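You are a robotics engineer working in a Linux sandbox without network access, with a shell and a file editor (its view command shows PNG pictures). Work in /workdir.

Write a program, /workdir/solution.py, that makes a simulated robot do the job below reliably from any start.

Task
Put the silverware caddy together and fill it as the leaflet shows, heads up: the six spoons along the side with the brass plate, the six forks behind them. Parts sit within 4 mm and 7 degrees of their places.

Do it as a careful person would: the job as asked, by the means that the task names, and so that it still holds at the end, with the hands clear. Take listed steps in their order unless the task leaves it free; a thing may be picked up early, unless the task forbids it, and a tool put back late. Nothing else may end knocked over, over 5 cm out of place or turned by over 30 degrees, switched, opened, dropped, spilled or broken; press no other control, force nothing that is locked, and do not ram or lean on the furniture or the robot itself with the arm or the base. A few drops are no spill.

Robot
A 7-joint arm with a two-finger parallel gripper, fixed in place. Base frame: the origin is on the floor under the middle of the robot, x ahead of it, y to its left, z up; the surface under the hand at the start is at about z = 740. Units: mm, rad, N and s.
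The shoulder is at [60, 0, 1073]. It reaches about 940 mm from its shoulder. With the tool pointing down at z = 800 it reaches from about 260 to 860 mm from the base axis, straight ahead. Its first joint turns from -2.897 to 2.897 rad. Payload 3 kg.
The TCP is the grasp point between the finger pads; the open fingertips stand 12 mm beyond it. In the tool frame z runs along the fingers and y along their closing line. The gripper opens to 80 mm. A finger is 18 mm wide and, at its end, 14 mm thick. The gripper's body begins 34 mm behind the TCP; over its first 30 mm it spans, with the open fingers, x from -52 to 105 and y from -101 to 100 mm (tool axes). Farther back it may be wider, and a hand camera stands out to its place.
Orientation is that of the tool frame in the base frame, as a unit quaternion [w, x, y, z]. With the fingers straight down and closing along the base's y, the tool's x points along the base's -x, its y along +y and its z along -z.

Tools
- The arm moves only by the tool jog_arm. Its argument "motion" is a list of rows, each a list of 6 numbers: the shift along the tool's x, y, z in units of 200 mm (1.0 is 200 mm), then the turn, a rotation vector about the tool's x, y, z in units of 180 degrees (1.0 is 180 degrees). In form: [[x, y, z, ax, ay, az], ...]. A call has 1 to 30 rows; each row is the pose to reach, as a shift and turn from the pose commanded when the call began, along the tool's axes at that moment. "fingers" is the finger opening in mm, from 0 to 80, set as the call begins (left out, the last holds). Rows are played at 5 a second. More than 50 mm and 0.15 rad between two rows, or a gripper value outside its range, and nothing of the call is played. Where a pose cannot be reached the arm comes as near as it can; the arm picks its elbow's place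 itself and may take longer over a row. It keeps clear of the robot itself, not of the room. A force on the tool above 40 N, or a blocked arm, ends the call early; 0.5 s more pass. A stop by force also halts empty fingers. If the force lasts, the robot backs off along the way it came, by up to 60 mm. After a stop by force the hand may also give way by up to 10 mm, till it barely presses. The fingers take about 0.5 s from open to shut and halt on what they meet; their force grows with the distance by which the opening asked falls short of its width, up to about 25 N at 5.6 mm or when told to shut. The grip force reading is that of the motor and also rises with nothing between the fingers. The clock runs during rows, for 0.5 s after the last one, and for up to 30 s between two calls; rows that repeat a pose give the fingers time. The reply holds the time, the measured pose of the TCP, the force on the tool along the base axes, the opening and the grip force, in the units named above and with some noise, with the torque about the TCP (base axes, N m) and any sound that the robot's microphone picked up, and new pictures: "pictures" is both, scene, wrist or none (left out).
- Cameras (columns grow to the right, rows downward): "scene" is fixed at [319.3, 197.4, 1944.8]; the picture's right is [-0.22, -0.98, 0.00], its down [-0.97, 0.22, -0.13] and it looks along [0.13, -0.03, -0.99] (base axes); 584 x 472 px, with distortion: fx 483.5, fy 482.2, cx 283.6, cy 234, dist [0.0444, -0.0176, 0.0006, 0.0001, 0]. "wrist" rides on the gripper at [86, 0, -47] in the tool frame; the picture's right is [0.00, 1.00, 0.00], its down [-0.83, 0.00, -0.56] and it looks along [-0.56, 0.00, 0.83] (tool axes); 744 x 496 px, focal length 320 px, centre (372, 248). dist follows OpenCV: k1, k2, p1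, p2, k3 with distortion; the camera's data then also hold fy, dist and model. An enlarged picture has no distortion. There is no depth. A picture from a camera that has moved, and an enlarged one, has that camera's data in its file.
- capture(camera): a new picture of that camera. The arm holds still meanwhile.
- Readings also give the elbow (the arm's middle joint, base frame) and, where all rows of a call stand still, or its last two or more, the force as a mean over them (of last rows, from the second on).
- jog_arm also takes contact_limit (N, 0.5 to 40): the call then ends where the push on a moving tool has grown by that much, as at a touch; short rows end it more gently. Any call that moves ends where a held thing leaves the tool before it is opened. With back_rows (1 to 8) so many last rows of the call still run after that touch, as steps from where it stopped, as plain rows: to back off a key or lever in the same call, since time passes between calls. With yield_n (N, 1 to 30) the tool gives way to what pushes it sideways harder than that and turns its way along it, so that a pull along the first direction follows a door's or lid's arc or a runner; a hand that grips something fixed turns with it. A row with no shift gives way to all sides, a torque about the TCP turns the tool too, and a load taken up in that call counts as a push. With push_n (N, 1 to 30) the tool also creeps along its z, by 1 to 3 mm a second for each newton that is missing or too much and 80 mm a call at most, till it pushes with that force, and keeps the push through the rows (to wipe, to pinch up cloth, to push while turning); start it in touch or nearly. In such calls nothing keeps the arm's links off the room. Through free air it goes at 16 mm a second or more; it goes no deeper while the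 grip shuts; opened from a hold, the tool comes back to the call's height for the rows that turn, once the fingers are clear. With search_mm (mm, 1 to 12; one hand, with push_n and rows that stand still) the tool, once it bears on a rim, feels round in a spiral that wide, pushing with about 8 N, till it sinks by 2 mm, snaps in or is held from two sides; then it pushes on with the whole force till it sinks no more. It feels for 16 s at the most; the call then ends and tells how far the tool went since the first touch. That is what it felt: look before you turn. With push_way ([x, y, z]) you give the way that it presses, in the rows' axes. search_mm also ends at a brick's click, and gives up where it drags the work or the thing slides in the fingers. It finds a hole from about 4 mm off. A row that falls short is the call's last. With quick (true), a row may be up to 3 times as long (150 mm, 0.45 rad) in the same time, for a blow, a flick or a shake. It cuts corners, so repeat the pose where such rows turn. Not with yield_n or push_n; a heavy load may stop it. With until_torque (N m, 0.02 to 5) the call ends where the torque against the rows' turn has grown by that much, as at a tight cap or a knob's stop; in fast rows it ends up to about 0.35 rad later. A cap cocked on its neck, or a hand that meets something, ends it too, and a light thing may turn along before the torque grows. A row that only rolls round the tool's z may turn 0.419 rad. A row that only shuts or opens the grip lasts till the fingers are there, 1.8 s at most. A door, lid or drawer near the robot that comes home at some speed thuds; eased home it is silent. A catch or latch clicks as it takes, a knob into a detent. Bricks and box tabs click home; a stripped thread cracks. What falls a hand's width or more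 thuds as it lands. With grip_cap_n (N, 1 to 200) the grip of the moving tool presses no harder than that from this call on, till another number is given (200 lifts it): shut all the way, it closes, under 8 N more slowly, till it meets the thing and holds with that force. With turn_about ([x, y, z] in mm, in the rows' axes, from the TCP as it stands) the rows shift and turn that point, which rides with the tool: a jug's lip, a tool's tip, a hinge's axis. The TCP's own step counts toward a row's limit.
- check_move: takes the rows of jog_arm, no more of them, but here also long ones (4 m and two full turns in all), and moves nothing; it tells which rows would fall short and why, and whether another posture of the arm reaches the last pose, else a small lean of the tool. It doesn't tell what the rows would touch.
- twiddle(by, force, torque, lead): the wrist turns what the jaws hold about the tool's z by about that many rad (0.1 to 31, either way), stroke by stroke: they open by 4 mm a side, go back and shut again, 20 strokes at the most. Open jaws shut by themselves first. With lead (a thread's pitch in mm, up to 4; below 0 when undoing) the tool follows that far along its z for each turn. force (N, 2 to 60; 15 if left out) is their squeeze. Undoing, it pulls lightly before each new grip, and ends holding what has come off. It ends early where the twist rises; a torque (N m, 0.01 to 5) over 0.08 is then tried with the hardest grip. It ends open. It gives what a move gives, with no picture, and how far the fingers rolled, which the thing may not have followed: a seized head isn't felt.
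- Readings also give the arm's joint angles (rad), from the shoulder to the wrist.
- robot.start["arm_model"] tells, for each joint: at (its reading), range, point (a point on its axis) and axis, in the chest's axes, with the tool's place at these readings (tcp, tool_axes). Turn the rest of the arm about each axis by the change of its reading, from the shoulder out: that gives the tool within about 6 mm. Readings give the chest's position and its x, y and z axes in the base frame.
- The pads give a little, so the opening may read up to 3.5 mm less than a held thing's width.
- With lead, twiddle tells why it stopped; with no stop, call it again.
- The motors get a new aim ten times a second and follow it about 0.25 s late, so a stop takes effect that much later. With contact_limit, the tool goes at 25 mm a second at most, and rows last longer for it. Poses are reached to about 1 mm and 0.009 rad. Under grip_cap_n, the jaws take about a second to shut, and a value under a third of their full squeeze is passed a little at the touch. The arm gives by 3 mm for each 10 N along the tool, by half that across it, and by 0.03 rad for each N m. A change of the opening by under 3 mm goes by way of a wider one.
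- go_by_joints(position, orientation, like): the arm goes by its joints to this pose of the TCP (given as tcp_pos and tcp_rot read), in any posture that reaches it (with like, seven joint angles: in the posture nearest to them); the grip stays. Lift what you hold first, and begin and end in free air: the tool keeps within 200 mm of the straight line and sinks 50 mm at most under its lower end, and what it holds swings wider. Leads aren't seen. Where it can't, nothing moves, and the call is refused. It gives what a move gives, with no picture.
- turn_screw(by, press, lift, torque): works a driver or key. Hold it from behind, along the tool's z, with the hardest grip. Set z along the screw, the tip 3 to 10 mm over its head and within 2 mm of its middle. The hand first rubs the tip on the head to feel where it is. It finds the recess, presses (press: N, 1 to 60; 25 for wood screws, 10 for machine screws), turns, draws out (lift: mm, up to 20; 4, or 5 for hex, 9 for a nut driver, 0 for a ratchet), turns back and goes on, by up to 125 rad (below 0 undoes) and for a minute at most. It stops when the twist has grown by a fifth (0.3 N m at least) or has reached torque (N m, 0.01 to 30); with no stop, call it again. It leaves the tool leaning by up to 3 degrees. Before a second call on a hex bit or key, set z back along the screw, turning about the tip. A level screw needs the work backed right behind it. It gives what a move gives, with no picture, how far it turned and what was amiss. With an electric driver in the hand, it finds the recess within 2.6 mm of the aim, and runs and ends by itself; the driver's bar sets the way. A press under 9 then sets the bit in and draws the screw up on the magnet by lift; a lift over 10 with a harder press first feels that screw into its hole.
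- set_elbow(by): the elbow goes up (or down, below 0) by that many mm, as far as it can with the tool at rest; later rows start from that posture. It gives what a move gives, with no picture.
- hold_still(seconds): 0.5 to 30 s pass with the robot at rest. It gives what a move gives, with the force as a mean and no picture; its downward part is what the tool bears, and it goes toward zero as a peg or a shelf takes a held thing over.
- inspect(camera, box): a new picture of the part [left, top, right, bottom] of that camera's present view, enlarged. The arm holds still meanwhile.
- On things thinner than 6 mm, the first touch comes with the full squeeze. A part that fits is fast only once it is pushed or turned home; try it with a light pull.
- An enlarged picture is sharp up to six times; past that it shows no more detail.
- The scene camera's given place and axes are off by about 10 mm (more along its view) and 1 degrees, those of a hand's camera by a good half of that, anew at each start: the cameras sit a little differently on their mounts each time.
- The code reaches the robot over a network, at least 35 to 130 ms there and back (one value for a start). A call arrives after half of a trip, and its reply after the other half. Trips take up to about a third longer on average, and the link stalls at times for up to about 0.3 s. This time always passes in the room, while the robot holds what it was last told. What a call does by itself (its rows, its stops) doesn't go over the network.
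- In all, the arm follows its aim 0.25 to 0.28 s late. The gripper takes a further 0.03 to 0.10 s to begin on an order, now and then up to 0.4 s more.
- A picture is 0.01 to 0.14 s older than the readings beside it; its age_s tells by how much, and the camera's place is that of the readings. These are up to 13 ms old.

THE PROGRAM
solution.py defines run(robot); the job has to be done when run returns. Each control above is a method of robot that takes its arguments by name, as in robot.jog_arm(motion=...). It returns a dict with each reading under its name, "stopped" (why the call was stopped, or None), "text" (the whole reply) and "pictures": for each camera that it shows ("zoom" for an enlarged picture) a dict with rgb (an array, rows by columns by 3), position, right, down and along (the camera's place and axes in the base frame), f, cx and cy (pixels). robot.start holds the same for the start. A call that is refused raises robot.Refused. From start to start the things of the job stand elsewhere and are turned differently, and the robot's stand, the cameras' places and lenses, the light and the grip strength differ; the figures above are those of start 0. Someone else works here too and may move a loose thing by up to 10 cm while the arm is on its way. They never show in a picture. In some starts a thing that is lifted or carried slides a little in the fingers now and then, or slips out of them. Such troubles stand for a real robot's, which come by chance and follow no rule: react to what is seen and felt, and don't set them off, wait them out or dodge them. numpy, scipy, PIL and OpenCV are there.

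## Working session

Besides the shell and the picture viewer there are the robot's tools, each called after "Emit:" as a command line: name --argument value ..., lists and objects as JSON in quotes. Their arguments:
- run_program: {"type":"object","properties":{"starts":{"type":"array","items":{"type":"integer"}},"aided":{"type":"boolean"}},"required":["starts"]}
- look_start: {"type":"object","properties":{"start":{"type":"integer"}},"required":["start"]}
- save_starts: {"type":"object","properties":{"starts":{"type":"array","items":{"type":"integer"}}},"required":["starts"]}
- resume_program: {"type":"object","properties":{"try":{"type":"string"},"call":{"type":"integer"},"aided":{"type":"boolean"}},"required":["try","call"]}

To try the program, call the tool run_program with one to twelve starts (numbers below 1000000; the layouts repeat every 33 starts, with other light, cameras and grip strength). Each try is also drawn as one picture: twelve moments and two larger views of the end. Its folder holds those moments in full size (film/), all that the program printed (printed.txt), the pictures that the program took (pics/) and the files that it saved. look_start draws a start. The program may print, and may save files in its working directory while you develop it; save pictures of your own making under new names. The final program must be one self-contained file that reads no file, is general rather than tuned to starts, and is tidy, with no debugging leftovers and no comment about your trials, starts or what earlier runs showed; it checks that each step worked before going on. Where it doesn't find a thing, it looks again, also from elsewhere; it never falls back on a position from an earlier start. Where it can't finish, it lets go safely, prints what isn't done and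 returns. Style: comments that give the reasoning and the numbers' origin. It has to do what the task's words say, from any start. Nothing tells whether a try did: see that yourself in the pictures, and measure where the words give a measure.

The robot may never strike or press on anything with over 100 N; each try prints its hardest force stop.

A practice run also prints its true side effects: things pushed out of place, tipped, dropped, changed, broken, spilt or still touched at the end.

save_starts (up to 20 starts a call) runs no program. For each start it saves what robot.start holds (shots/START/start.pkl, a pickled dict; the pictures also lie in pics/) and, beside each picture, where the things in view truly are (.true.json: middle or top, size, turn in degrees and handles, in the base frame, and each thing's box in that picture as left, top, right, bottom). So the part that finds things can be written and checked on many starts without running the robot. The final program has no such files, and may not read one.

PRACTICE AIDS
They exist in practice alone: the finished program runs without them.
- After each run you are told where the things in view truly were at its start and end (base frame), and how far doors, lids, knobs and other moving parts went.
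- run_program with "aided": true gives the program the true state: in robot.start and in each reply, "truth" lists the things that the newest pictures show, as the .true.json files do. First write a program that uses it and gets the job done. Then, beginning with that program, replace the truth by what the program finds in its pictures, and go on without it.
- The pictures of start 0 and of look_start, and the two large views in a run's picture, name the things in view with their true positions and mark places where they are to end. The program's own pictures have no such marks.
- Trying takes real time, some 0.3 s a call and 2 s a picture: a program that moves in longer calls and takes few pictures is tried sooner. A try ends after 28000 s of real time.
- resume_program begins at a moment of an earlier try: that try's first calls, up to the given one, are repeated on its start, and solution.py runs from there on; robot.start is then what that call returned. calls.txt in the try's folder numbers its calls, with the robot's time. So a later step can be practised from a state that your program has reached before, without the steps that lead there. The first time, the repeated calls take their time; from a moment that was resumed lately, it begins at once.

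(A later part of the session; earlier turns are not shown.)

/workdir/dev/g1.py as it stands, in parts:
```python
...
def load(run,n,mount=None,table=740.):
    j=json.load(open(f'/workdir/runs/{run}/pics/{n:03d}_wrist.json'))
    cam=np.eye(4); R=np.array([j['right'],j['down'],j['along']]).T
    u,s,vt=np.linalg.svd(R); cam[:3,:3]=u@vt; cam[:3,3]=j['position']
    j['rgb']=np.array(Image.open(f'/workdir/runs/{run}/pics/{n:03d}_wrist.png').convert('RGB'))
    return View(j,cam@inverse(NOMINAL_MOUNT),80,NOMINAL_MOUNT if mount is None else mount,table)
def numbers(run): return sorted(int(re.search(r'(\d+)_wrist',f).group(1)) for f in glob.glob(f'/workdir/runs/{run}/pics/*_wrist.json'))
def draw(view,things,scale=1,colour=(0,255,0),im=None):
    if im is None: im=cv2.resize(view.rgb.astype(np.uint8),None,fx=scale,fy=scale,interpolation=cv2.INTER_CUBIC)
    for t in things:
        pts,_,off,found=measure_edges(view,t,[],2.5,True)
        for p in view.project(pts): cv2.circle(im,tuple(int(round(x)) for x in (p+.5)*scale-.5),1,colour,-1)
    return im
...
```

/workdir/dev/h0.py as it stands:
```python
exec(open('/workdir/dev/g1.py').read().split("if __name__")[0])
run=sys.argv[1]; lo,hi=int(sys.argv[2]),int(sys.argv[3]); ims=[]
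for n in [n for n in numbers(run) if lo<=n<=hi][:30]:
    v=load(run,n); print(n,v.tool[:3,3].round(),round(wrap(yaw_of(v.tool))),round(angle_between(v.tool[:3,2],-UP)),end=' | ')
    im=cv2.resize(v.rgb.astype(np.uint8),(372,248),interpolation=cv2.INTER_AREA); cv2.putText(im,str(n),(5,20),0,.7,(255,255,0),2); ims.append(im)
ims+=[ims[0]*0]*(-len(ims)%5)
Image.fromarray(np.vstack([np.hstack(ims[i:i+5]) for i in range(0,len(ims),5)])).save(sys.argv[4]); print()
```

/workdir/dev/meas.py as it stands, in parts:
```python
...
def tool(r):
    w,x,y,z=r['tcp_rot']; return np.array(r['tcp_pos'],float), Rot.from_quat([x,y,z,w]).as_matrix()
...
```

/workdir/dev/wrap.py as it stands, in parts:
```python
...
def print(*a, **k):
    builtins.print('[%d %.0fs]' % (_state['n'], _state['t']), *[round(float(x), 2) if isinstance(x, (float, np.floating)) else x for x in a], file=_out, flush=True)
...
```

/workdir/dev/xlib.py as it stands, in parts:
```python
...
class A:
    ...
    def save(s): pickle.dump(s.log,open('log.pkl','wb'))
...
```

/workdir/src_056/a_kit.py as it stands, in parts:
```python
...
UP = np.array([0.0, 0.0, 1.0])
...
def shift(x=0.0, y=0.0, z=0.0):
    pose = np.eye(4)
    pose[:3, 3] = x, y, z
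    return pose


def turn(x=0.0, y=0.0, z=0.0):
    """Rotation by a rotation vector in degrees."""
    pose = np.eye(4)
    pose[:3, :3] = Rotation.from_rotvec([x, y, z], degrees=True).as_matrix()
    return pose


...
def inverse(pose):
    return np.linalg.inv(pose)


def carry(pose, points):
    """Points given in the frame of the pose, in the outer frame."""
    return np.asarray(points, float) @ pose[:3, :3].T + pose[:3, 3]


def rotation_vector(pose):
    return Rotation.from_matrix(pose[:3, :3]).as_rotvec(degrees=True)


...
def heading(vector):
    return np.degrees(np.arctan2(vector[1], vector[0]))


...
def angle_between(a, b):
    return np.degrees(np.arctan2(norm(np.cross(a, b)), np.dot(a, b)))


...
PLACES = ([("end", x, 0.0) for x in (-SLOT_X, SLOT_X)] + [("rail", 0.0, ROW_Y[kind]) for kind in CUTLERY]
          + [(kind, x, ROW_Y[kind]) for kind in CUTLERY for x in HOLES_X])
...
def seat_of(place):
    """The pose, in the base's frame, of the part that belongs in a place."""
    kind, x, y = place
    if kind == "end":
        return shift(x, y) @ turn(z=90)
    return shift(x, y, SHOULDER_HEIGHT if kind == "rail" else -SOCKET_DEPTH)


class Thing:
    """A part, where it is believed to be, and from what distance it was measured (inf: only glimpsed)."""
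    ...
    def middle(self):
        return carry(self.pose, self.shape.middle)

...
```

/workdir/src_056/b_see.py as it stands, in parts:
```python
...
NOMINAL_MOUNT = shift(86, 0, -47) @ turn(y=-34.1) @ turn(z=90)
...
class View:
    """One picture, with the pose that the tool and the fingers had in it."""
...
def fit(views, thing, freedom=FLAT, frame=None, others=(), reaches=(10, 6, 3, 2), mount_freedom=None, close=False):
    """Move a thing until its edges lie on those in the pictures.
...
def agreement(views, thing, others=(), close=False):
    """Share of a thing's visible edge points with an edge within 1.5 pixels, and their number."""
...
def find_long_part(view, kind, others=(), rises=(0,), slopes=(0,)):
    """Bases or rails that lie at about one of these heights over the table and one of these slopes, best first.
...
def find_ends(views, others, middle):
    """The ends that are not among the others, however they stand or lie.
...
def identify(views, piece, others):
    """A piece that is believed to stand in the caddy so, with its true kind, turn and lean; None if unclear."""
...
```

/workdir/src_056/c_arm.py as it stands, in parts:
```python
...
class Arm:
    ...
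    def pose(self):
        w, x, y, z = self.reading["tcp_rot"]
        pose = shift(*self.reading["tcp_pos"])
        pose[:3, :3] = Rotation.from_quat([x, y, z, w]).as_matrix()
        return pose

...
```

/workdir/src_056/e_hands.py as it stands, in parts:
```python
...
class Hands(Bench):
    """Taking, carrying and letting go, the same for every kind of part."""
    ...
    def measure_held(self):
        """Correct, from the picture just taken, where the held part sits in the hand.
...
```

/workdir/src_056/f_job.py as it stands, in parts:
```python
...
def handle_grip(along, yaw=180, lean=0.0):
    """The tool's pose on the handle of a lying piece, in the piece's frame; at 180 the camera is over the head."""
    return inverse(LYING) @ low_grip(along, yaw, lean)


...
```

View /workdir/dev/m.png

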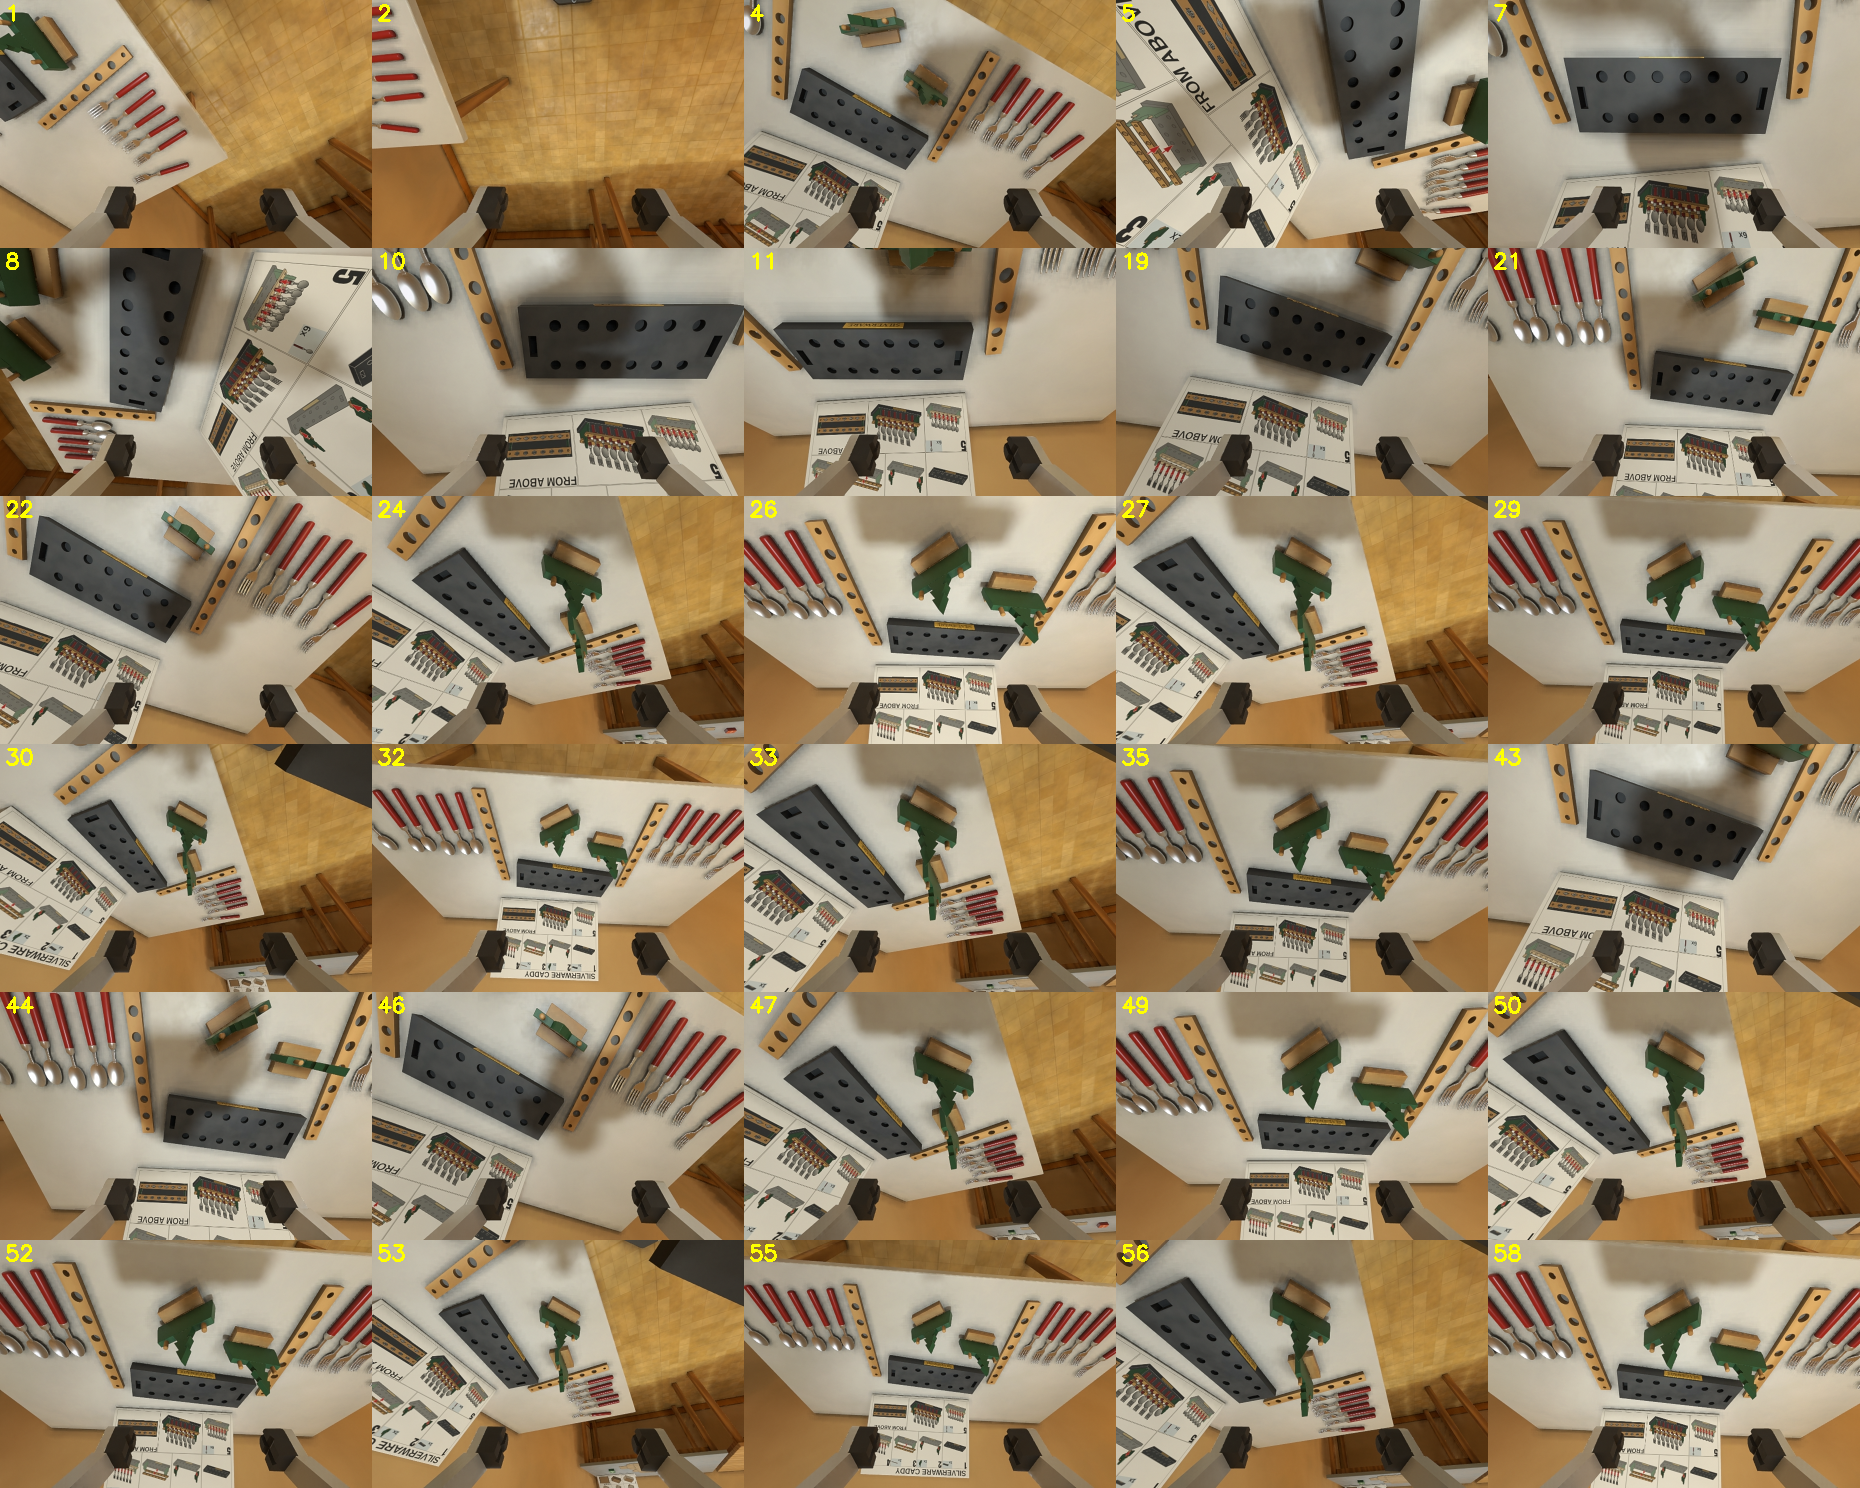

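View /workdir/dev/m1.png

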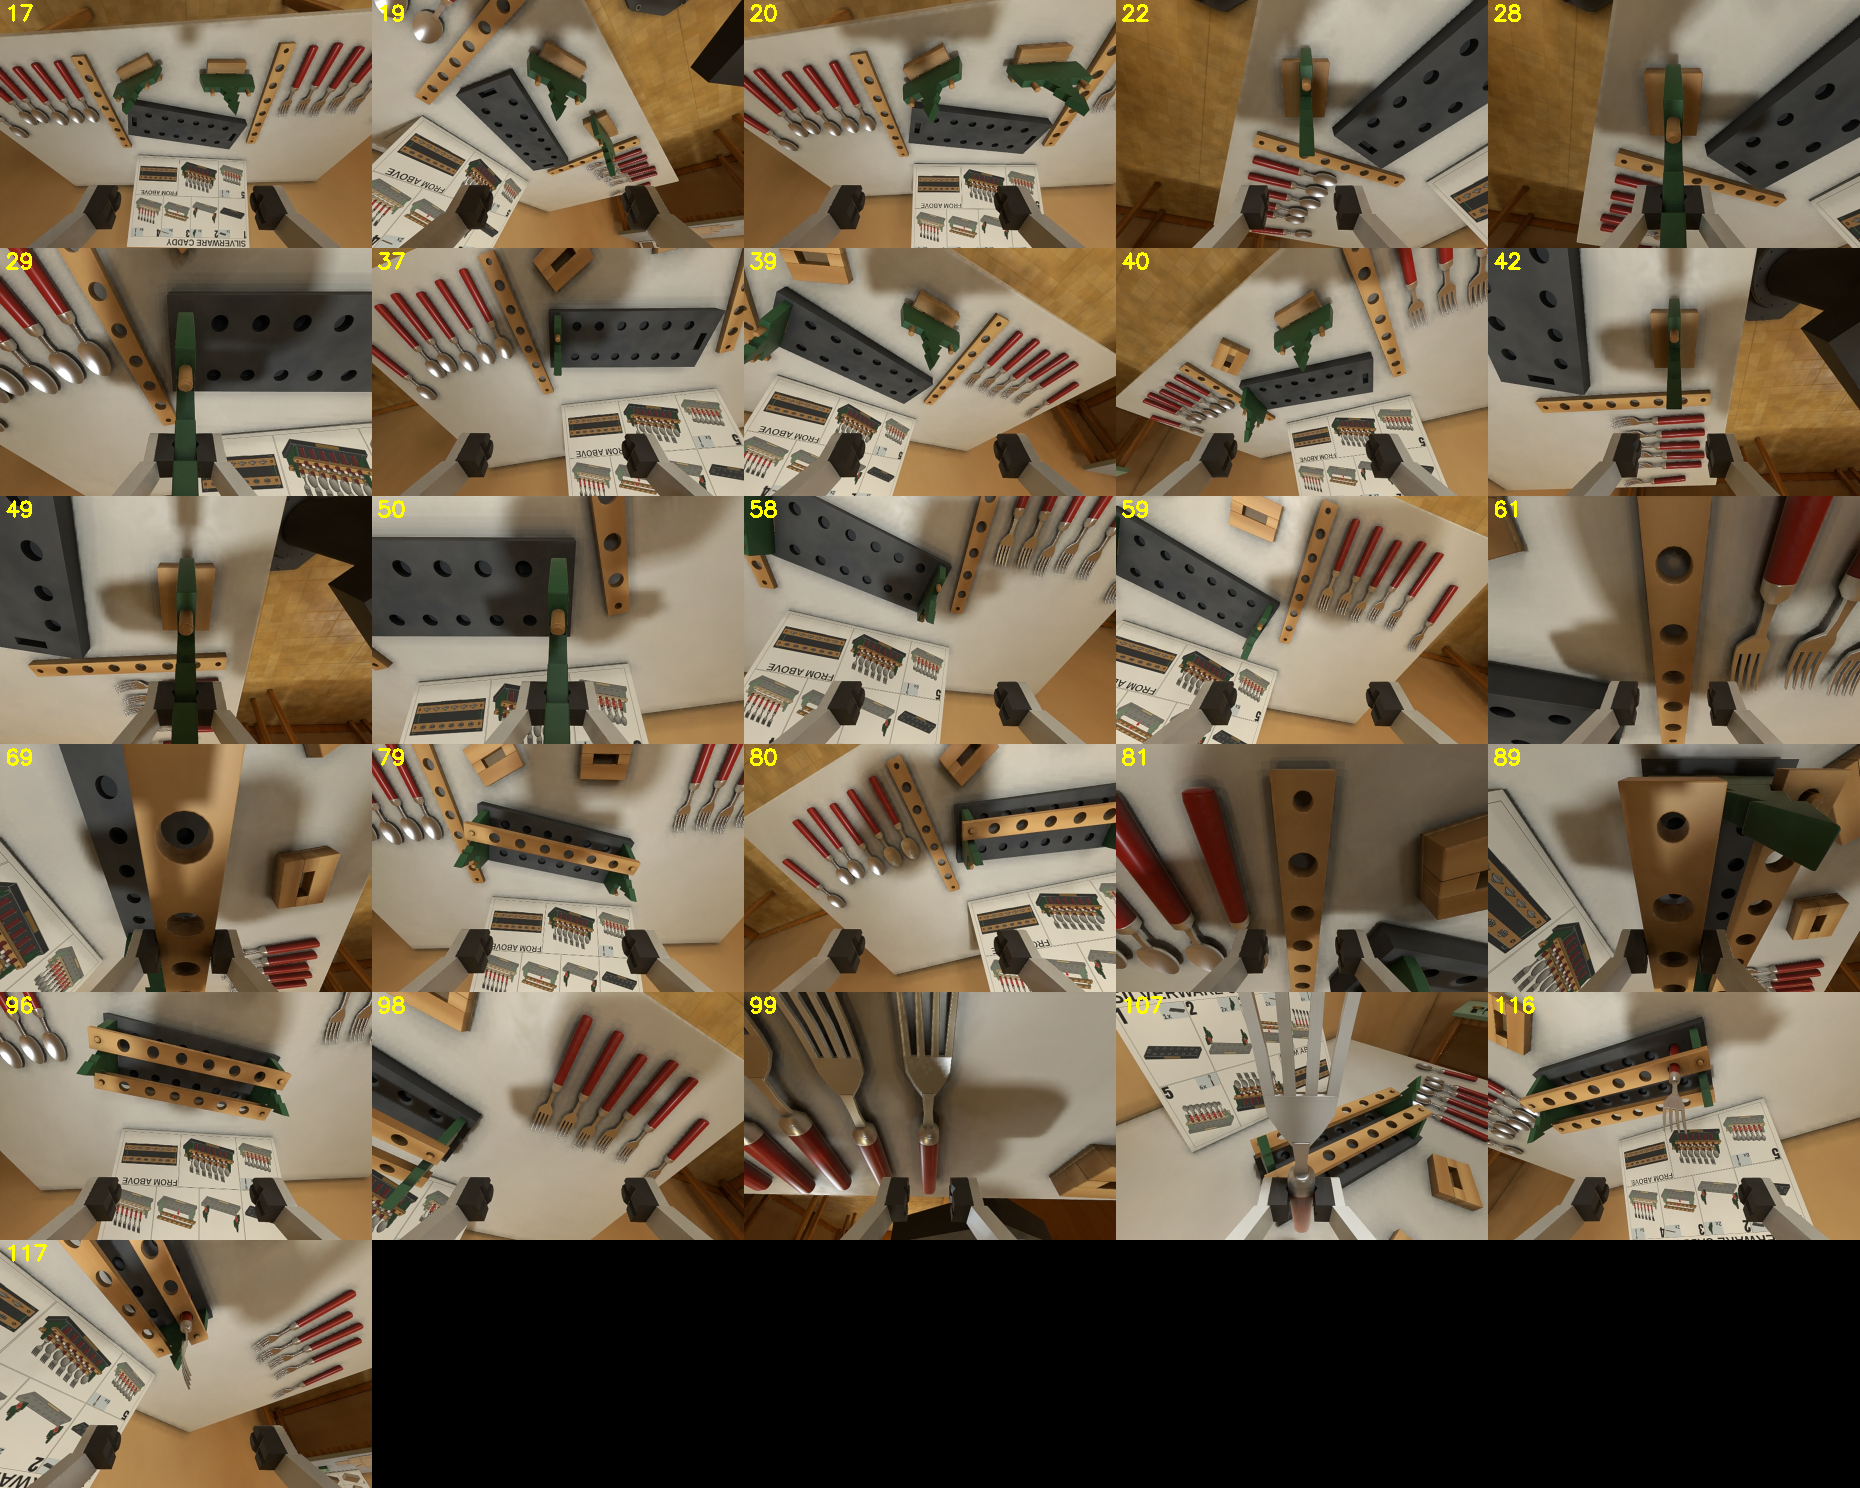

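```bash
cd /workdir && sed -n 236,400p src/b_see.py
```

```text
    def mean(values, weights, size):
        share = cv2.blur(weights, size)
        return np.where(share > 0.3, cv2.blur(values, size) / np.maximum(share, 0.3), np.nan)

    def step(bands, extent, way, across):
        inner, outer = (np.roll(bands, way * ((extent + k * band) // 2), across) for k in (-1, 1))
        return inner - outer

    best = np.zeros((count, count), np.float32)
    best_heading = np.zeros_like(best)
    for angle in np.arange(0, 180, min(4, 45 * width / length)):
        matrix = cv2.getRotationMatrix2D((count / 2, count / 2), angle, 1)
        layers = [cv2.warpAffine(image, matrix, (count, count)) for image in (flat * known, known)]
        lengthwise, crosswise = mean(*layers, (long, band)), mean(*layers, (band, wide))
        sides = np.minimum(*(step(lengthwise, wide, way, 0) for way in (-1, 1)))
        # A tip that is out of sight counts for the least contrast.
        tips = sum(np.nan_to_num(step(crosswise, long, way, 1), nan=least) for way in (-1, 1))
        score = np.nan_to_num((2 * sides + tips) / 4 * (sides > least / 2))
        score = cv2.warpAffine(score, matrix, (count, count), flags=cv2.WARP_INVERSE_MAP | cv2.INTER_LINEAR)
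        best_heading[score > best] = angle
        best = np.maximum(best, score)

    bars = []
    while best.max() > least and len(bars) < 14:
        cell_at = np.unravel_index(best.argmax(), best.shape)
        pose = shift(*grid[cell_at]) @ turn(z=best_heading[cell_at])
        bars.append(pose)
        local = abs(carry(inverse(pose), grid))
        best[(local[..., 0] < length) & (local[..., 1] < width * 0.9)] = 0
    return bars


def best_fit(views, kind, poses, freedom=FLAT, others=(), reaches=(8, 5, 3, 2), enough=0.85):
    """Fit a part from each first guess in turn; the best result and its agreement."""
    best, best_share = None, -1.0
    for pose in poses:
        thing = Thing(kind, pose)
        share, count = fit(views, thing, freedom, others=others, reaches=reaches)
        share *= count >= 25
        if share > best_share:
            best, best_share = thing, share
        if share >= enough:
            break
    return best, best_share


def distinct(scored):
    """From pairs of agreement and thing, the things, best first and none twice."""
    things = []
    for _, thing in sorted(scored, key=lambda pair: -pair[0]):
        if not any(thing.overlaps(other) for other in things):
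            things.append(thing)
    return things


def set_level(views, thing, heights, others):
    """A free fit is good to a few mm; a thing within 5 of resting level at one of these heights does so exactly."""
    x, y, z = thing.pose[:3, 3]
    height = min(views[0].table + np.array(heights), key=lambda height: abs(height - z))
    level = Thing(thing.kind, shift(x, y, height) @ turn(z=heading(thing.pose[:3, 0])))
    if norm(level.points - thing.points).max() < 5:
        thing.pose = level.pose
        fit(views, thing, others=others, reaches=(3, 2))


def find_long_part(view, kind, others=(), rises=(0,), slopes=(0,)):
    """Bases or rails that lie at about one of these heights over the table and one of these slopes, best first.

    The long sides of a bar are easy to match, but its short ones are easily
    taken for a neighbour's. So it is slid along its length until the holes
    match too.
    """
    shape = SHAPES[kind]
    length, width, height = shape.high - shape.low
    colour = shape.solids[0].colour
    found = []
    for bar in find_bars(view, colour, view.table + height + np.median(rises), length, width, 0.25)[:3]:
        guesses = []
        for rise, slope in itertools.product(rises, slopes):
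            top = view.onto(view.project(bar[:3, 3]), view.table + height + rise)
            thing = Thing(kind, placed_at(bar, top) @ turn(y=slope) @ shift(z=-shape.high[2]))
            fit([view], thing, (0, 30, 0, 0, 0, 15), thing.pose, others, reaches=(12, 6))
            guesses += [thing.pose @ shift(x) for x in np.arange(-36, 37, 3)]
        guesses.sort(key=lambda pose: -agreement([view], Thing(kind, pose), others)[0])
        freedom = (5, 5, 8, 1, 1, 2) if len(rises) > 1 else FLAT
        thing, share = best_fit([view], kind, guesses[:3], freedom, others, reaches=(4, 3, 2))
        thing.scores = share  #DBG
        if share > 0.7:
            thing.distance = view.distance(thing, others)
            found.append((share, thing))
            if kind == "base":
                break
    return distinct(found)


def find_rails_on_edge(view, others):
    """Rails that lie on a narrow side. With what shows of a broad one, they look some 16 mm wide and 25 high."""
    found = []
    for bar in find_bars(view, YELLOW, view.table + 25, 2 * RAIL.high[0], 16, 0.12)[:3]:
        guesses = [raised(bar, -25) @ shift(y=y) @ ON_EDGE for y in (0, -5, 5)]
        rail, share = best_fit([view], "rail", guesses, others=others, reaches=(12, 8, 5, 3, 2))
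        rail.distance = view.distance(rail, others)
        rail.scores = share  #DBG
        # The foot of the broad side is often lost in shadow, which costs up to 0.4 of the outline.
        if share > 0.55 and view.shows(rail.points, others).mean() > 0.6:
            found.append((share, rail))
    return distinct(found)


def find_rails(view, others, fallen):
    """Rails on the table; one that has fallen may also lie on the base, on the ends, aslant or on a narrow side."""
    if not fallen:
        return find_long_part(view, "rail", others)
    levels = 0, BASE_HEIGHT, BASE_HEIGHT + SHOULDER_HEIGHT
    rails = find_long_part(view, "rail", others, (*levels, BASE_HEIGHT / 2), (0, -9, 9))
    for rail in rails:
        set_level([view], rail, levels, others)
    on_edge = find_rails_on_edge(view, others + rails)
    return rails + [rail for rail in on_edge if not any(flat.overlaps(rail) for flat in rails)]


def green_map(view, others):
    """What it is worth to an end to cover each pixel: 1 for green, 0 where a finger or a known end is in the way.

    The rest costs only half, since the paint loses its colour at a glancing angle.
    """
    marks = np.where(view.tint(GREEN) > view.table_tint(GREEN) + 0.13, 1, -0.5).astype(np.float32)
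    for pose, shape in [(view.tool, view.fingers)] + [(other.pose, END) for other in others if other.kind == "end"]:
        for solid in shape.solids:
            pixels = np.clip(view.project(carry(pose, solid.corners)), -5000, 5000)
            outline = cv2.convexHull(pixels.round().astype(np.int32))
            cv2.fillConvexPoly(marks, outline, 0)
            cv2.polylines(marks, [outline], True, 0, 7)
    return cv2.GaussianBlur(marks, (0, 0), 1.5)


def green_covered(view, marks, turns, places):
    """For an end in each of many poses: what the pixels that it covers are worth, and their number."""
    points, normals = END_SKIN
    back = inverse(view.camera)
    x, y, z = np.moveaxis(back[:3, :3] @ turns.as_matrix() @ points.T + carry(back, places)[..., None], 1, 0)
    facing = turns.inv().apply(view.camera[:3, 3] - places) @ normals.T - (points * normals).sum(1)
    scale = view.focal / np.maximum(z, 50)
    sizes = np.maximum(facing, 0) * scale * scale * scale / view.focal
    worth = cv2.remap(marks, np.float32(x * scale + view.centre[0]), np.float32(y * scale + view.centre[1]),
                      cv2.INTER_LINEAR)
    return np.array([(sizes * worth).sum(1), sizes.sum(1)])


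def guess_end(views, others, middle):
    """Poses for an end within 400 mm of the middle that cover the most green, best first.

    A thousand poses are strewn over the green, standing and lying, and the
    better ones climb by random steps. One picture cannot tell height from
    distance, so it only moves them over the table; two let them rise and tilt.
    """
    maps, chance = [green_map(view, others) for view in views], np.random.default_rng(0)
    pixels = np.argwhere(maps[0] > 0.8)[:, ::-1]
    pixels = pixels[norm(views[0].onto(pixels, middle[2]) - middle) < 400]
    if len(pixels) < 100:
        return []
    lying, free = np.arange(1000) % 2, len(views) > 1
    heights = np.where(lying, 6, HOLDER_HEIGHT + END_CENTRE[2]) + free * chance.uniform(-6, 30, 1000)
    places = views[0].onto(chance.choice(pixels, 1000), views[0].table + heights[:, None])
    turns = Rotation.from_euler("xz", np.column_stack([90 * lying, chance.uniform(0, 360, 1000)]), degrees=True)
```

```bash
cd /workdir && (python3 dev/h0.py 056_start574 240 400 dev/m1.png; sed -n 225,300p runs/056_start574/calls.txt | sed 's/ s jog_arm//' | tr '\n' ';'; ls runs/056_start574/film) & cd /workdir; cat > dev/h1.py <<'EOF'
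exec(open('/workdir/dev/g1.py').read().split("if __name__")[0])
run='056_start571'
views=[load(run,n) for n in (5,7,8,10,11)]
bases = find_long_part(views[1], "base", rises=range(-18, 19, 6)); print(bases[0].pose[:3,3],bases[0].scores,rotation_vector(bases[0].pose))
point = np.append(bases[0].pose[:2, 3], 766)
base = Thing("base", shift(*point) @ turn(z=heading(bases[0].pose[:3, 0])))
views[1].mount = inverse(views[1].tool) @ base.pose @ inverse(bases[0].pose) @ views[1].camera
for view in views: view.mount = views[1].mount
for k in range(2):
    print(fit(views, base, (20, 20, 0, 0, 0, 3), reaches=(14, 10, 8, 6, 4, 3, 2, 2), mount_freedom=(10, 10, 10, 1, 1, 1)), base.pose[:3,3],[round(agreement([v],base)[0],2) for v in views],(inverse(NOMINAL_MOUNT)@views[0].mount)[:3,3],rotation_vector(inverse(NOMINAL_MOUNT)@views[0].mount))
views=[load(run,n) for n in (5,7,8,10,11)]
base=Thing('base',shift(464,563,766)@turn(z=-53))
print(fit(views, base, (20, 20, 0, 0, 0, 3), reaches=(14, 10, 8, 6, 4, 3, 2, 2), mount_freedom=(10, 10, 10, 1, 1, 1)), base.pose[:3,3],[round(agreement([v],base)[0],2) for v in views],(inverse(NOMINAL_MOUNT)@views[0].mount)[:3,3],rotation_vector(inverse(NOMINAL_MOUNT)@views[0].mount))
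for mount in (NOMINAL_MOUNT,views[0].mount):
  for pair in ((24,26),(27,29),(30,32)):
    ends=find_ends([load(run,n,mount) for n in pair],[base],base.middle)
    print(pair,[(e.middle.round(1),round(heading(e.pose[:3,0])),e.distance,getattr(e,'scores',None)) for e in ends])
EOF
OMP_NUM_THREADS=1 python3 dev/h1.py; wait; sed -n '/^def find_ends/,/^def find_cutlery/p' src/b_see.py
```

```text
240 [ 473.  432. 1021.] 119 11 | 247 [ 442.  372. 1031.] 45 10 | 248 [121. 645. 928.] 85 3 | 249 [117. 643. 794.] -134 10 | 257 [362. 486. 942.] -179 80 | 269 [ 421.  484. 1009.] 12 12 | 270 [ 443.  468. 1010.] 92 12 | 276 [ 451.  472. 1020.] 118 11 | 287 [ 427.  409. 1030.] 49 10 | 288 [ 88. 742. 929.] 88 3 | 289 [ 84. 734. 795.] -126 10 | 297 [365. 490. 941.] -179 80 | 309 [ 422.  485. 1008.] 12 12 | 310 [ 444.  468. 1008.] 92 12 | 319 [ 430.  506. 1018.] 118 11 | 328 [ 432.  510. 1020.] 118 11 | 335 [ 431.  509. 1019.] 118 11 | 345 [ 427.  508. 1018.] -90 11 | 357 [ 509.  396. 1023.] 41 4 | 358 [ 520.  372. 1082.] 81 4 | 360 [ 485.  408. 1083.] 2 4 | 361 [ 420.  487. 1009.] 12 12 | 362 [ 443.  466. 1009.] 92 12 | 368 [ 511.  395. 1023.] 41 4 | 369 [ 519.  371. 1082.] 81 4 | 370 [ 485.  407. 1085.] 1 4 | 371 [ 496.  397. 1031.] 42 10 | 372 [ 536.  379. 1029.] 77 10 | 373 [845. -13. 931.] -1 3 | 375 [ 417.  315. 1021.] 42 8 | 
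225 595.1;226 604.6;227 605.8;228 609.2;229 610.6;230 613.8;231 619.0;232 620.1;233 621.1;234 621.9;235 622.7;236 623.5;237 624.3;238 630.2;239 631.6;240 633.0;241 637.0;242 641.9;243 649.4;244 650.7;245 651.4;246 653.2;247 654.6;248 655.8;249 662.5;250 663.3;251 668.0;252 669.0;253 669.8;254 670.6;255 671.4;256 674.6;257 683.2;258 685.2;259 686.4;260 693.3;261 695.5;262 698.6;263 718.1;264 719.5;265 720.3;266 723.7;267 725.5;268 726.9;269 730.1;270 738.0;271 742.8;272 743.8;273 744.5;274 745.4;275 746.1;276 749.4;277 755.3;278 757.0;279 759.1;280 763.7;281 764.7;282 769.3;283 786.5;284 788.4;285 790.5;286 795.1;287 796.1;288 796.9;289 797.7;290 802.3;291 819.4;292 821.4;293 822.4;294 830.8;295 835.0;296 835.9;297 836.7;298 837.5;299 838.3;300 844.2;00_0s.png
01_43s.png
02_78s.png
03_130s.png
04_196s.png
05_282s.png
06_396s.png
07_554s.png
08_730s.png
09_912s.png
10_1068s.png
11_1243s.png
[464.84 576.73 764.38] 0.9983333333333333 [  0.84  -0.93 127.14]
(np.float64(0.6610703043022036), 2859) [467.14 577.48 766.  ] [np.float64(0.27), np.float64(0.97), np.float64(0.27), np.float64(0.91), np.float64(0.76)] [ 4.9  10.42  1.35] [ 1.78 -1.16 -0.31]
(np.float64(0.6607205316544246), 2859) [467.15 577.48 766.  ] [np.float64(0.27), np.float64(0.97), np.float64(0.27), np.float64(0.9), np.float64(0.76)] [ 4.91 10.49  1.36] [ 1.79 -1.16 -0.31]
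(np.float64(0.9137391304347826), 2875) [464.78 563.33 766.  ] [np.float64(0.79), np.float64(0.99), np.float64(0.82), np.float64(0.95), np.float64(0.98)] [-6.22 -5.49 -3.9 ] [ 0.39 -0.88 -0.4 ]
end [0.53 0.73] [313.44 386.69 818.  ] -0.49823468114857405 2.081603345101561
end [0.52 0.74] [266.31 514.66 831.02] 0.0 4.901093374285459
(24, 26) [(array([315.5, 387.9, 818.7]), 169, inf, array([0.53, 0.73])), (array([268.2, 513.1, 834.7]), -58, inf, array([0.52, 0.74]))]
end [0.57 0.71] [312.57 386.04 818.  ] -1.680533137505222 1.8117327503629828
end [0.52 0.76] [264.33 516.28 830.12] 0.0 3.753495025782909
(27, 29) [(array([315.2, 387.4, 817.2]), 169, inf, array([0.57, 0.71])), (array([265.8, 517.3, 831.3]), 122, inf, array([0.52, 0.76]))]
end [0.59 0.64] [311.25 385.08 818.  ] -0.47927073456139624 1.5483932626747097
end [0.55 0.71] [261.32 517.49 835.6 ] 0.0 3.2307750651699987
(30, 32) [(array([312.9, 388.4, 816.3]), 167, inf, array([0.59, 0.64])), (array([263.3, 519.3, 834.7]), -61, inf, array([0.55, 0.71]))]
end [0.94 0.82] [325.51 382.32 813.  ] 0.3463486759906118 0.7965569514757951
end [0.96 0.76] [271.43 523.93 813.  ] 0.8013587700725111 0.6312504593229165
(24, 26) [(array([325.5, 382.3, 813. ]), 168, np.float64(248.43798853628084), array([0.94, 0.82])), (array([271.4, 523.9, 813. ]), 125, np.float64(320.11972069840624), array([0.96, 0.76]))]
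end [0.94 0.82] [325.51 382.29 813.  ] 0.30979824300356995 0.8297414061253273
end [0.93 0.76] [271.39 524.12 813.  ] 0.5425430697188176 0.5798578696661911
(27, 29) [(array([325.5, 382.3, 813. ]), -12, np.float64(254.26440601142727), array([0.94, 0.82])), (array([271.4, 524.1, 813. ]), 125, np.float64(331.09849573642646), array([0.93, 0.76]))]
end [0.97 0.78] [325.61 381.96 813.  ] 0.3176480462825566 0.8751224719640749
end [0.95 0.76] [271.61 523.68 813.  ] 0.7744917707966579 0.32637167008489004
(30, 32) [(array([325.6, 382. , 813. ]), -12, np.float64(376.8483090599489), array([0.97, 0.78])), (array([271.6, 523.7, 813. ]), 125, np.float64(443.7969245258033), array([0.95, 0.76]))]
def find_ends(views, others, middle):
    """The ends that are not among the others, however they stand or lie.

    From straight above an end is a thin strip that gives its place only roughly.
    """
    found = []
    while len(found) + sum(other.kind == "end" for other in others) < 2:
        known = others + found
        guesses = guess_end(views, known, middle)
        if not guesses:
            break
        end, share = best_fit(views, "end", guesses[:5], FLAT if len(views) == 1 else (10,) * 6, known,
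                              reaches=(10, 6, 4, 3, 2), enough=0.8)
        raw = end.pose  #DBG
        # It may stand on the table, in a holder, in a slot or on the base.
        set_level(views, end, (TENON, HOLDER_HEIGHT, BASE_HEIGHT, BASE_HEIGHT + TENON), known)
        end.scores = np.array([share, guess_end.q])  #DBG
        if len(views) > 1: print("end", end.scores, end.middle, raw[2, 3] - end.pose[2, 3], angle_between(raw[:3, 2], UP))  #DBG
        if share > 0.7:
            end.distance = min(view.distance(end, known) for view in views)
        else:
            end.pose = guesses[0]
        found.append(end)
    return found


def lying_pose(point, angle):
    """Cutlery lying hollow side up, with its handle's end at the point and its head toward the angle."""
    return shift(*point) @ turn(z=angle - 90) @ turn(x=-90)


def find_cutlery(view, others=()):
```

View /workdir/dev/m1.png

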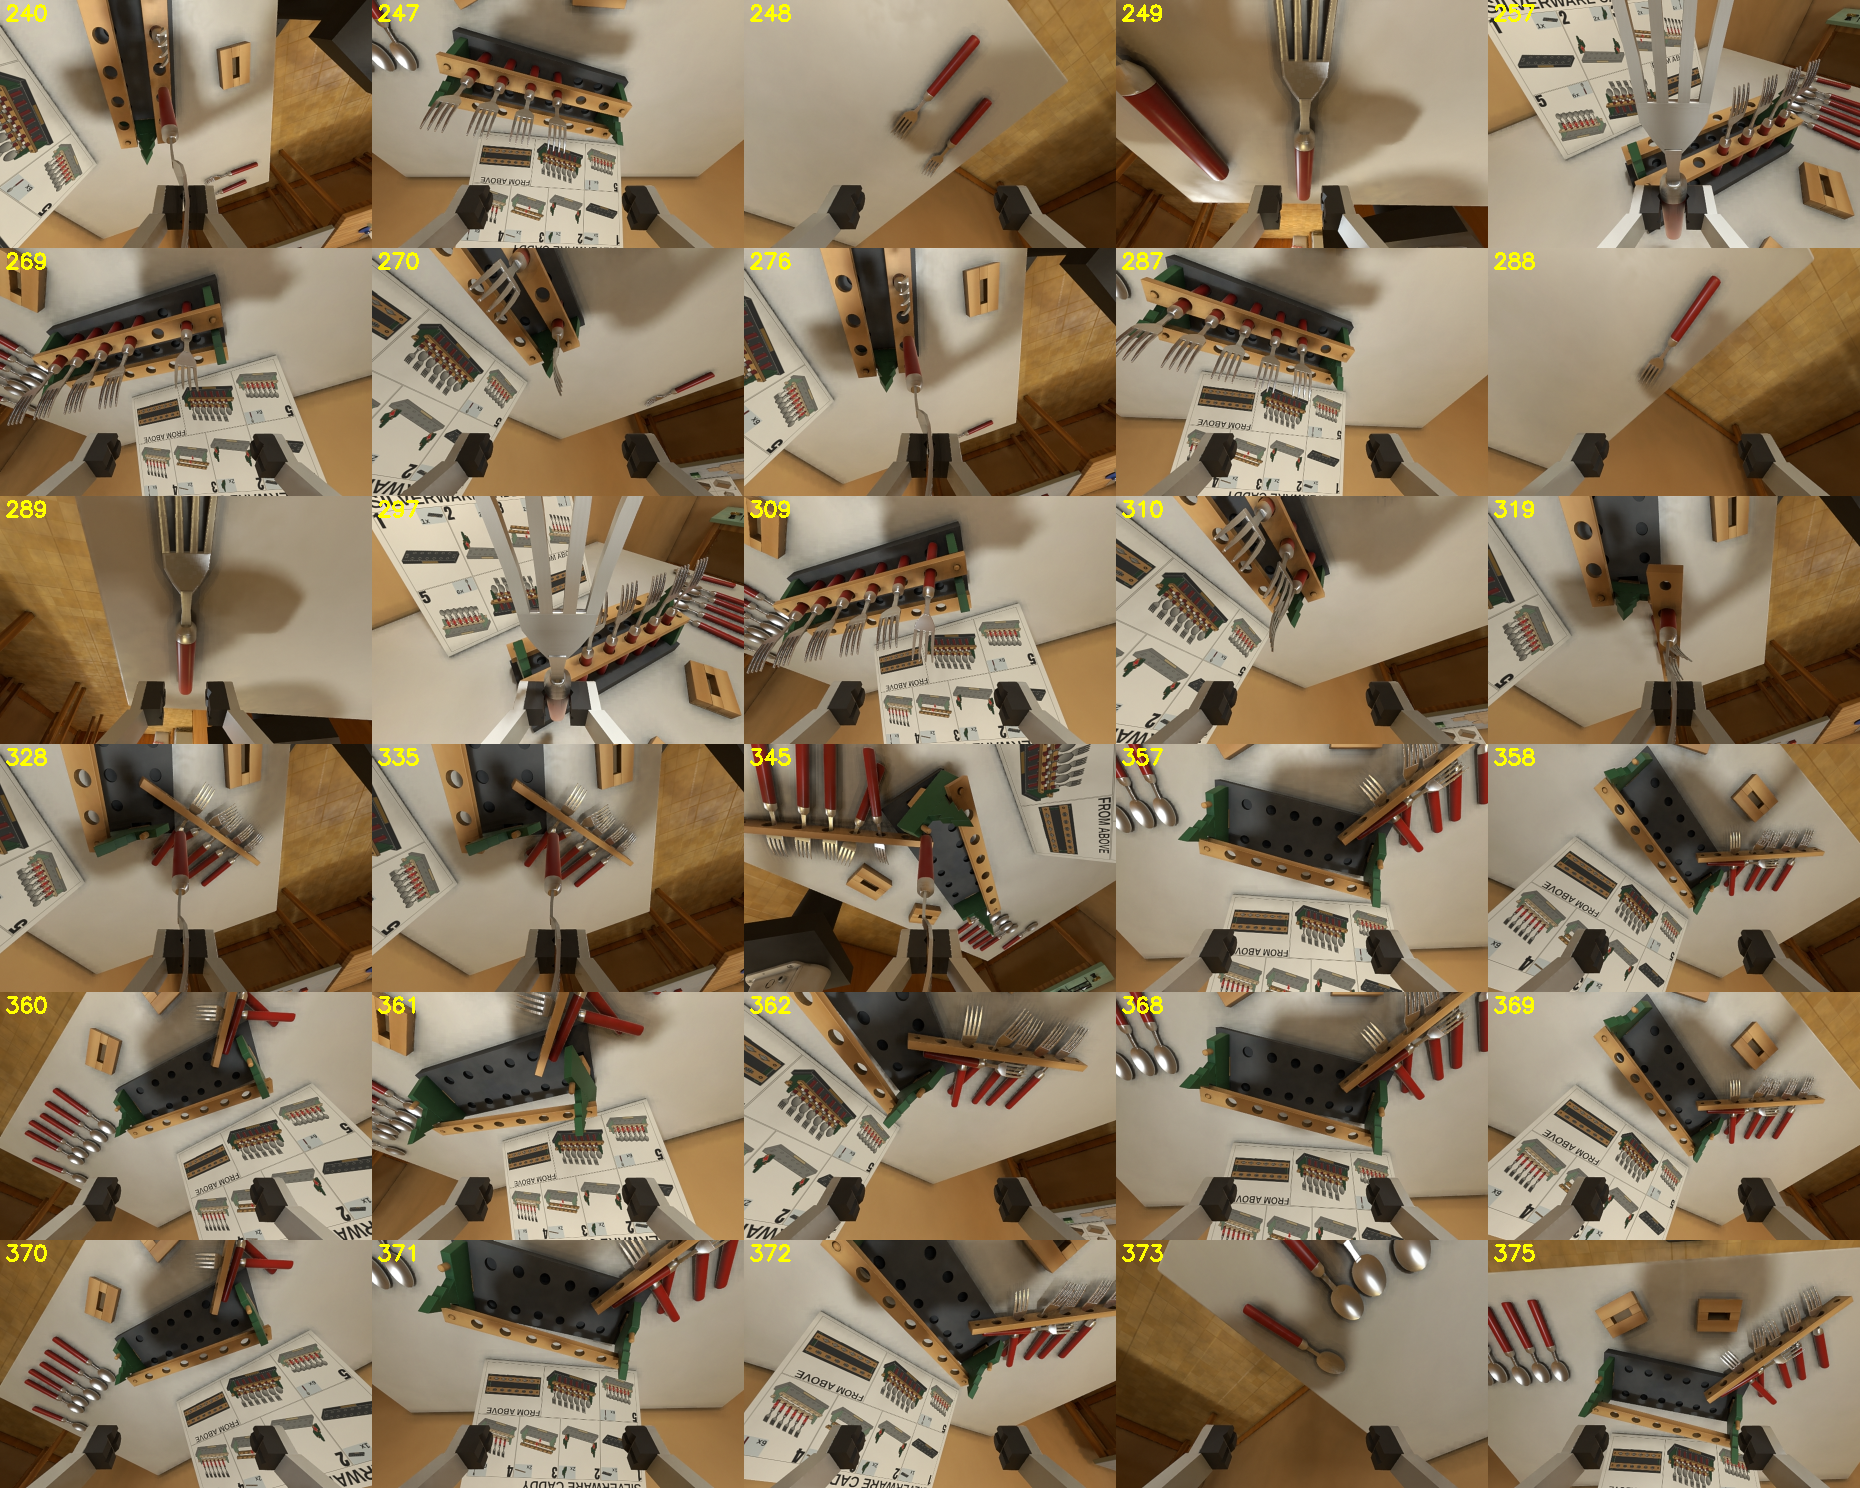

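```bash
cd /workdir && cat > dev/h2.py <<'EOF'
exec(open('/workdir/dev/g1.py').read().split("if __name__")[0])
run='056_start574'
N=numbers(run); lean={n:angle_between(load(run,n).tool[:3,2],-UP) for n in N[:14]}
cal=[N[i:i+5] for i in range(9) if np.allclose([lean[n] for n in N[i:i+5]],[0,14,0,4,12],atol=1)][-1]
views=[load(run,n) for n in cal]
base=Thing('base',shift(524,409,766)@turn(z=118))
print(fit(views, base, (20, 20, 0, 0, 0, 3), reaches=(14, 10, 8, 6, 4, 3, 2, 2), mount_freedom=(10, 10, 10, 1, 1, 1)))
mount=views[0].mount; hole=('fork',110.,34.)
fitted=[p for p in PLACES if p[0]!='spoon' and p!=hole]
caddy=[base]+[Thing(p[0],base.pose@seat_of(p)) for p in fitted]
class F: pass
def held(n):
    v=load(run,n,mount); v=View(dict(rgb=v.rgb,f=v.focal,cx=372,cy=248),v.tool,13,mount,740.)
    f=F(); f.last_view=lambda:v; f.caddy=lambda:caddy; f.gripped=inverse(handle_grip(90,lean=10)); f.held=Thing('fork',f.gripped)
    Hands.measure_held(f); return v,Thing('fork',v.tool@f.held.pose)
if __name__=='__main__':
    ims=[]
    for n in (257,297):
        v,t=held(n); ims.append(draw(v,[t],2)[:,350:1150])
    vs=[load(run,n,mount) for n in (309,310)]
    piece=Thing('fork',base.pose@seat_of(hole)@turn(z=152))
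    seen=identify(vs,piece,caddy)
    if seen: print(seen.kind,seen.scores,angle_between(seen.pose[:3,2],UP),carry(inverse(base.pose@seat_of(hole))@seen.pose,[[0,0,0],[0,0,70],[0,0,167]]))
    g=Thing('fork',(seen or piece).pose)
    print(fit(vs,g,(2,2,10,6,6,10),piece.pose@shift(z=70),caddy,(12,8,6,4,3,2),close=True),angle_between(g.pose[:3,2],UP),carry(inverse(base.pose@seat_of(hole))@g.pose,[[0,0,0],[0,0,70],[0,0,167]]))
    Image.fromarray(np.vstack([np.hstack(ims),np.hstack([draw(v,[g],3)[100:800,700:1500] for v in vs])])).save('dev/m.png')
EOF
python3 dev/h2.py
```

```text
(np.float64(0.8845346396081175), 2858)
held fork 9 0.7735385902535136 [1.55 0.03 1.79] [-0.16 -0.38 -0.05] [1.39 0.17 1.22]
held fork 57 0.6498976861216248 [-0.19  0.03  3.38] [-0.34  6.25  0.22] [ 2.93 -0.13 12.74]
fork (np.float64(0.41353383458646614), 0) 7.795415322252254 [[  6.5    4.7    0.43]
 [ -0.03  -2.19  69.78]
 [ -9.09 -11.73 165.89]]
(np.float64(0.515748031496063), 254) 12.056543918381026 [[  7.73  10.03   8.95]
 [ -0.39  -2.13  77.4 ]
 [-11.64 -18.98 172.26]]
```

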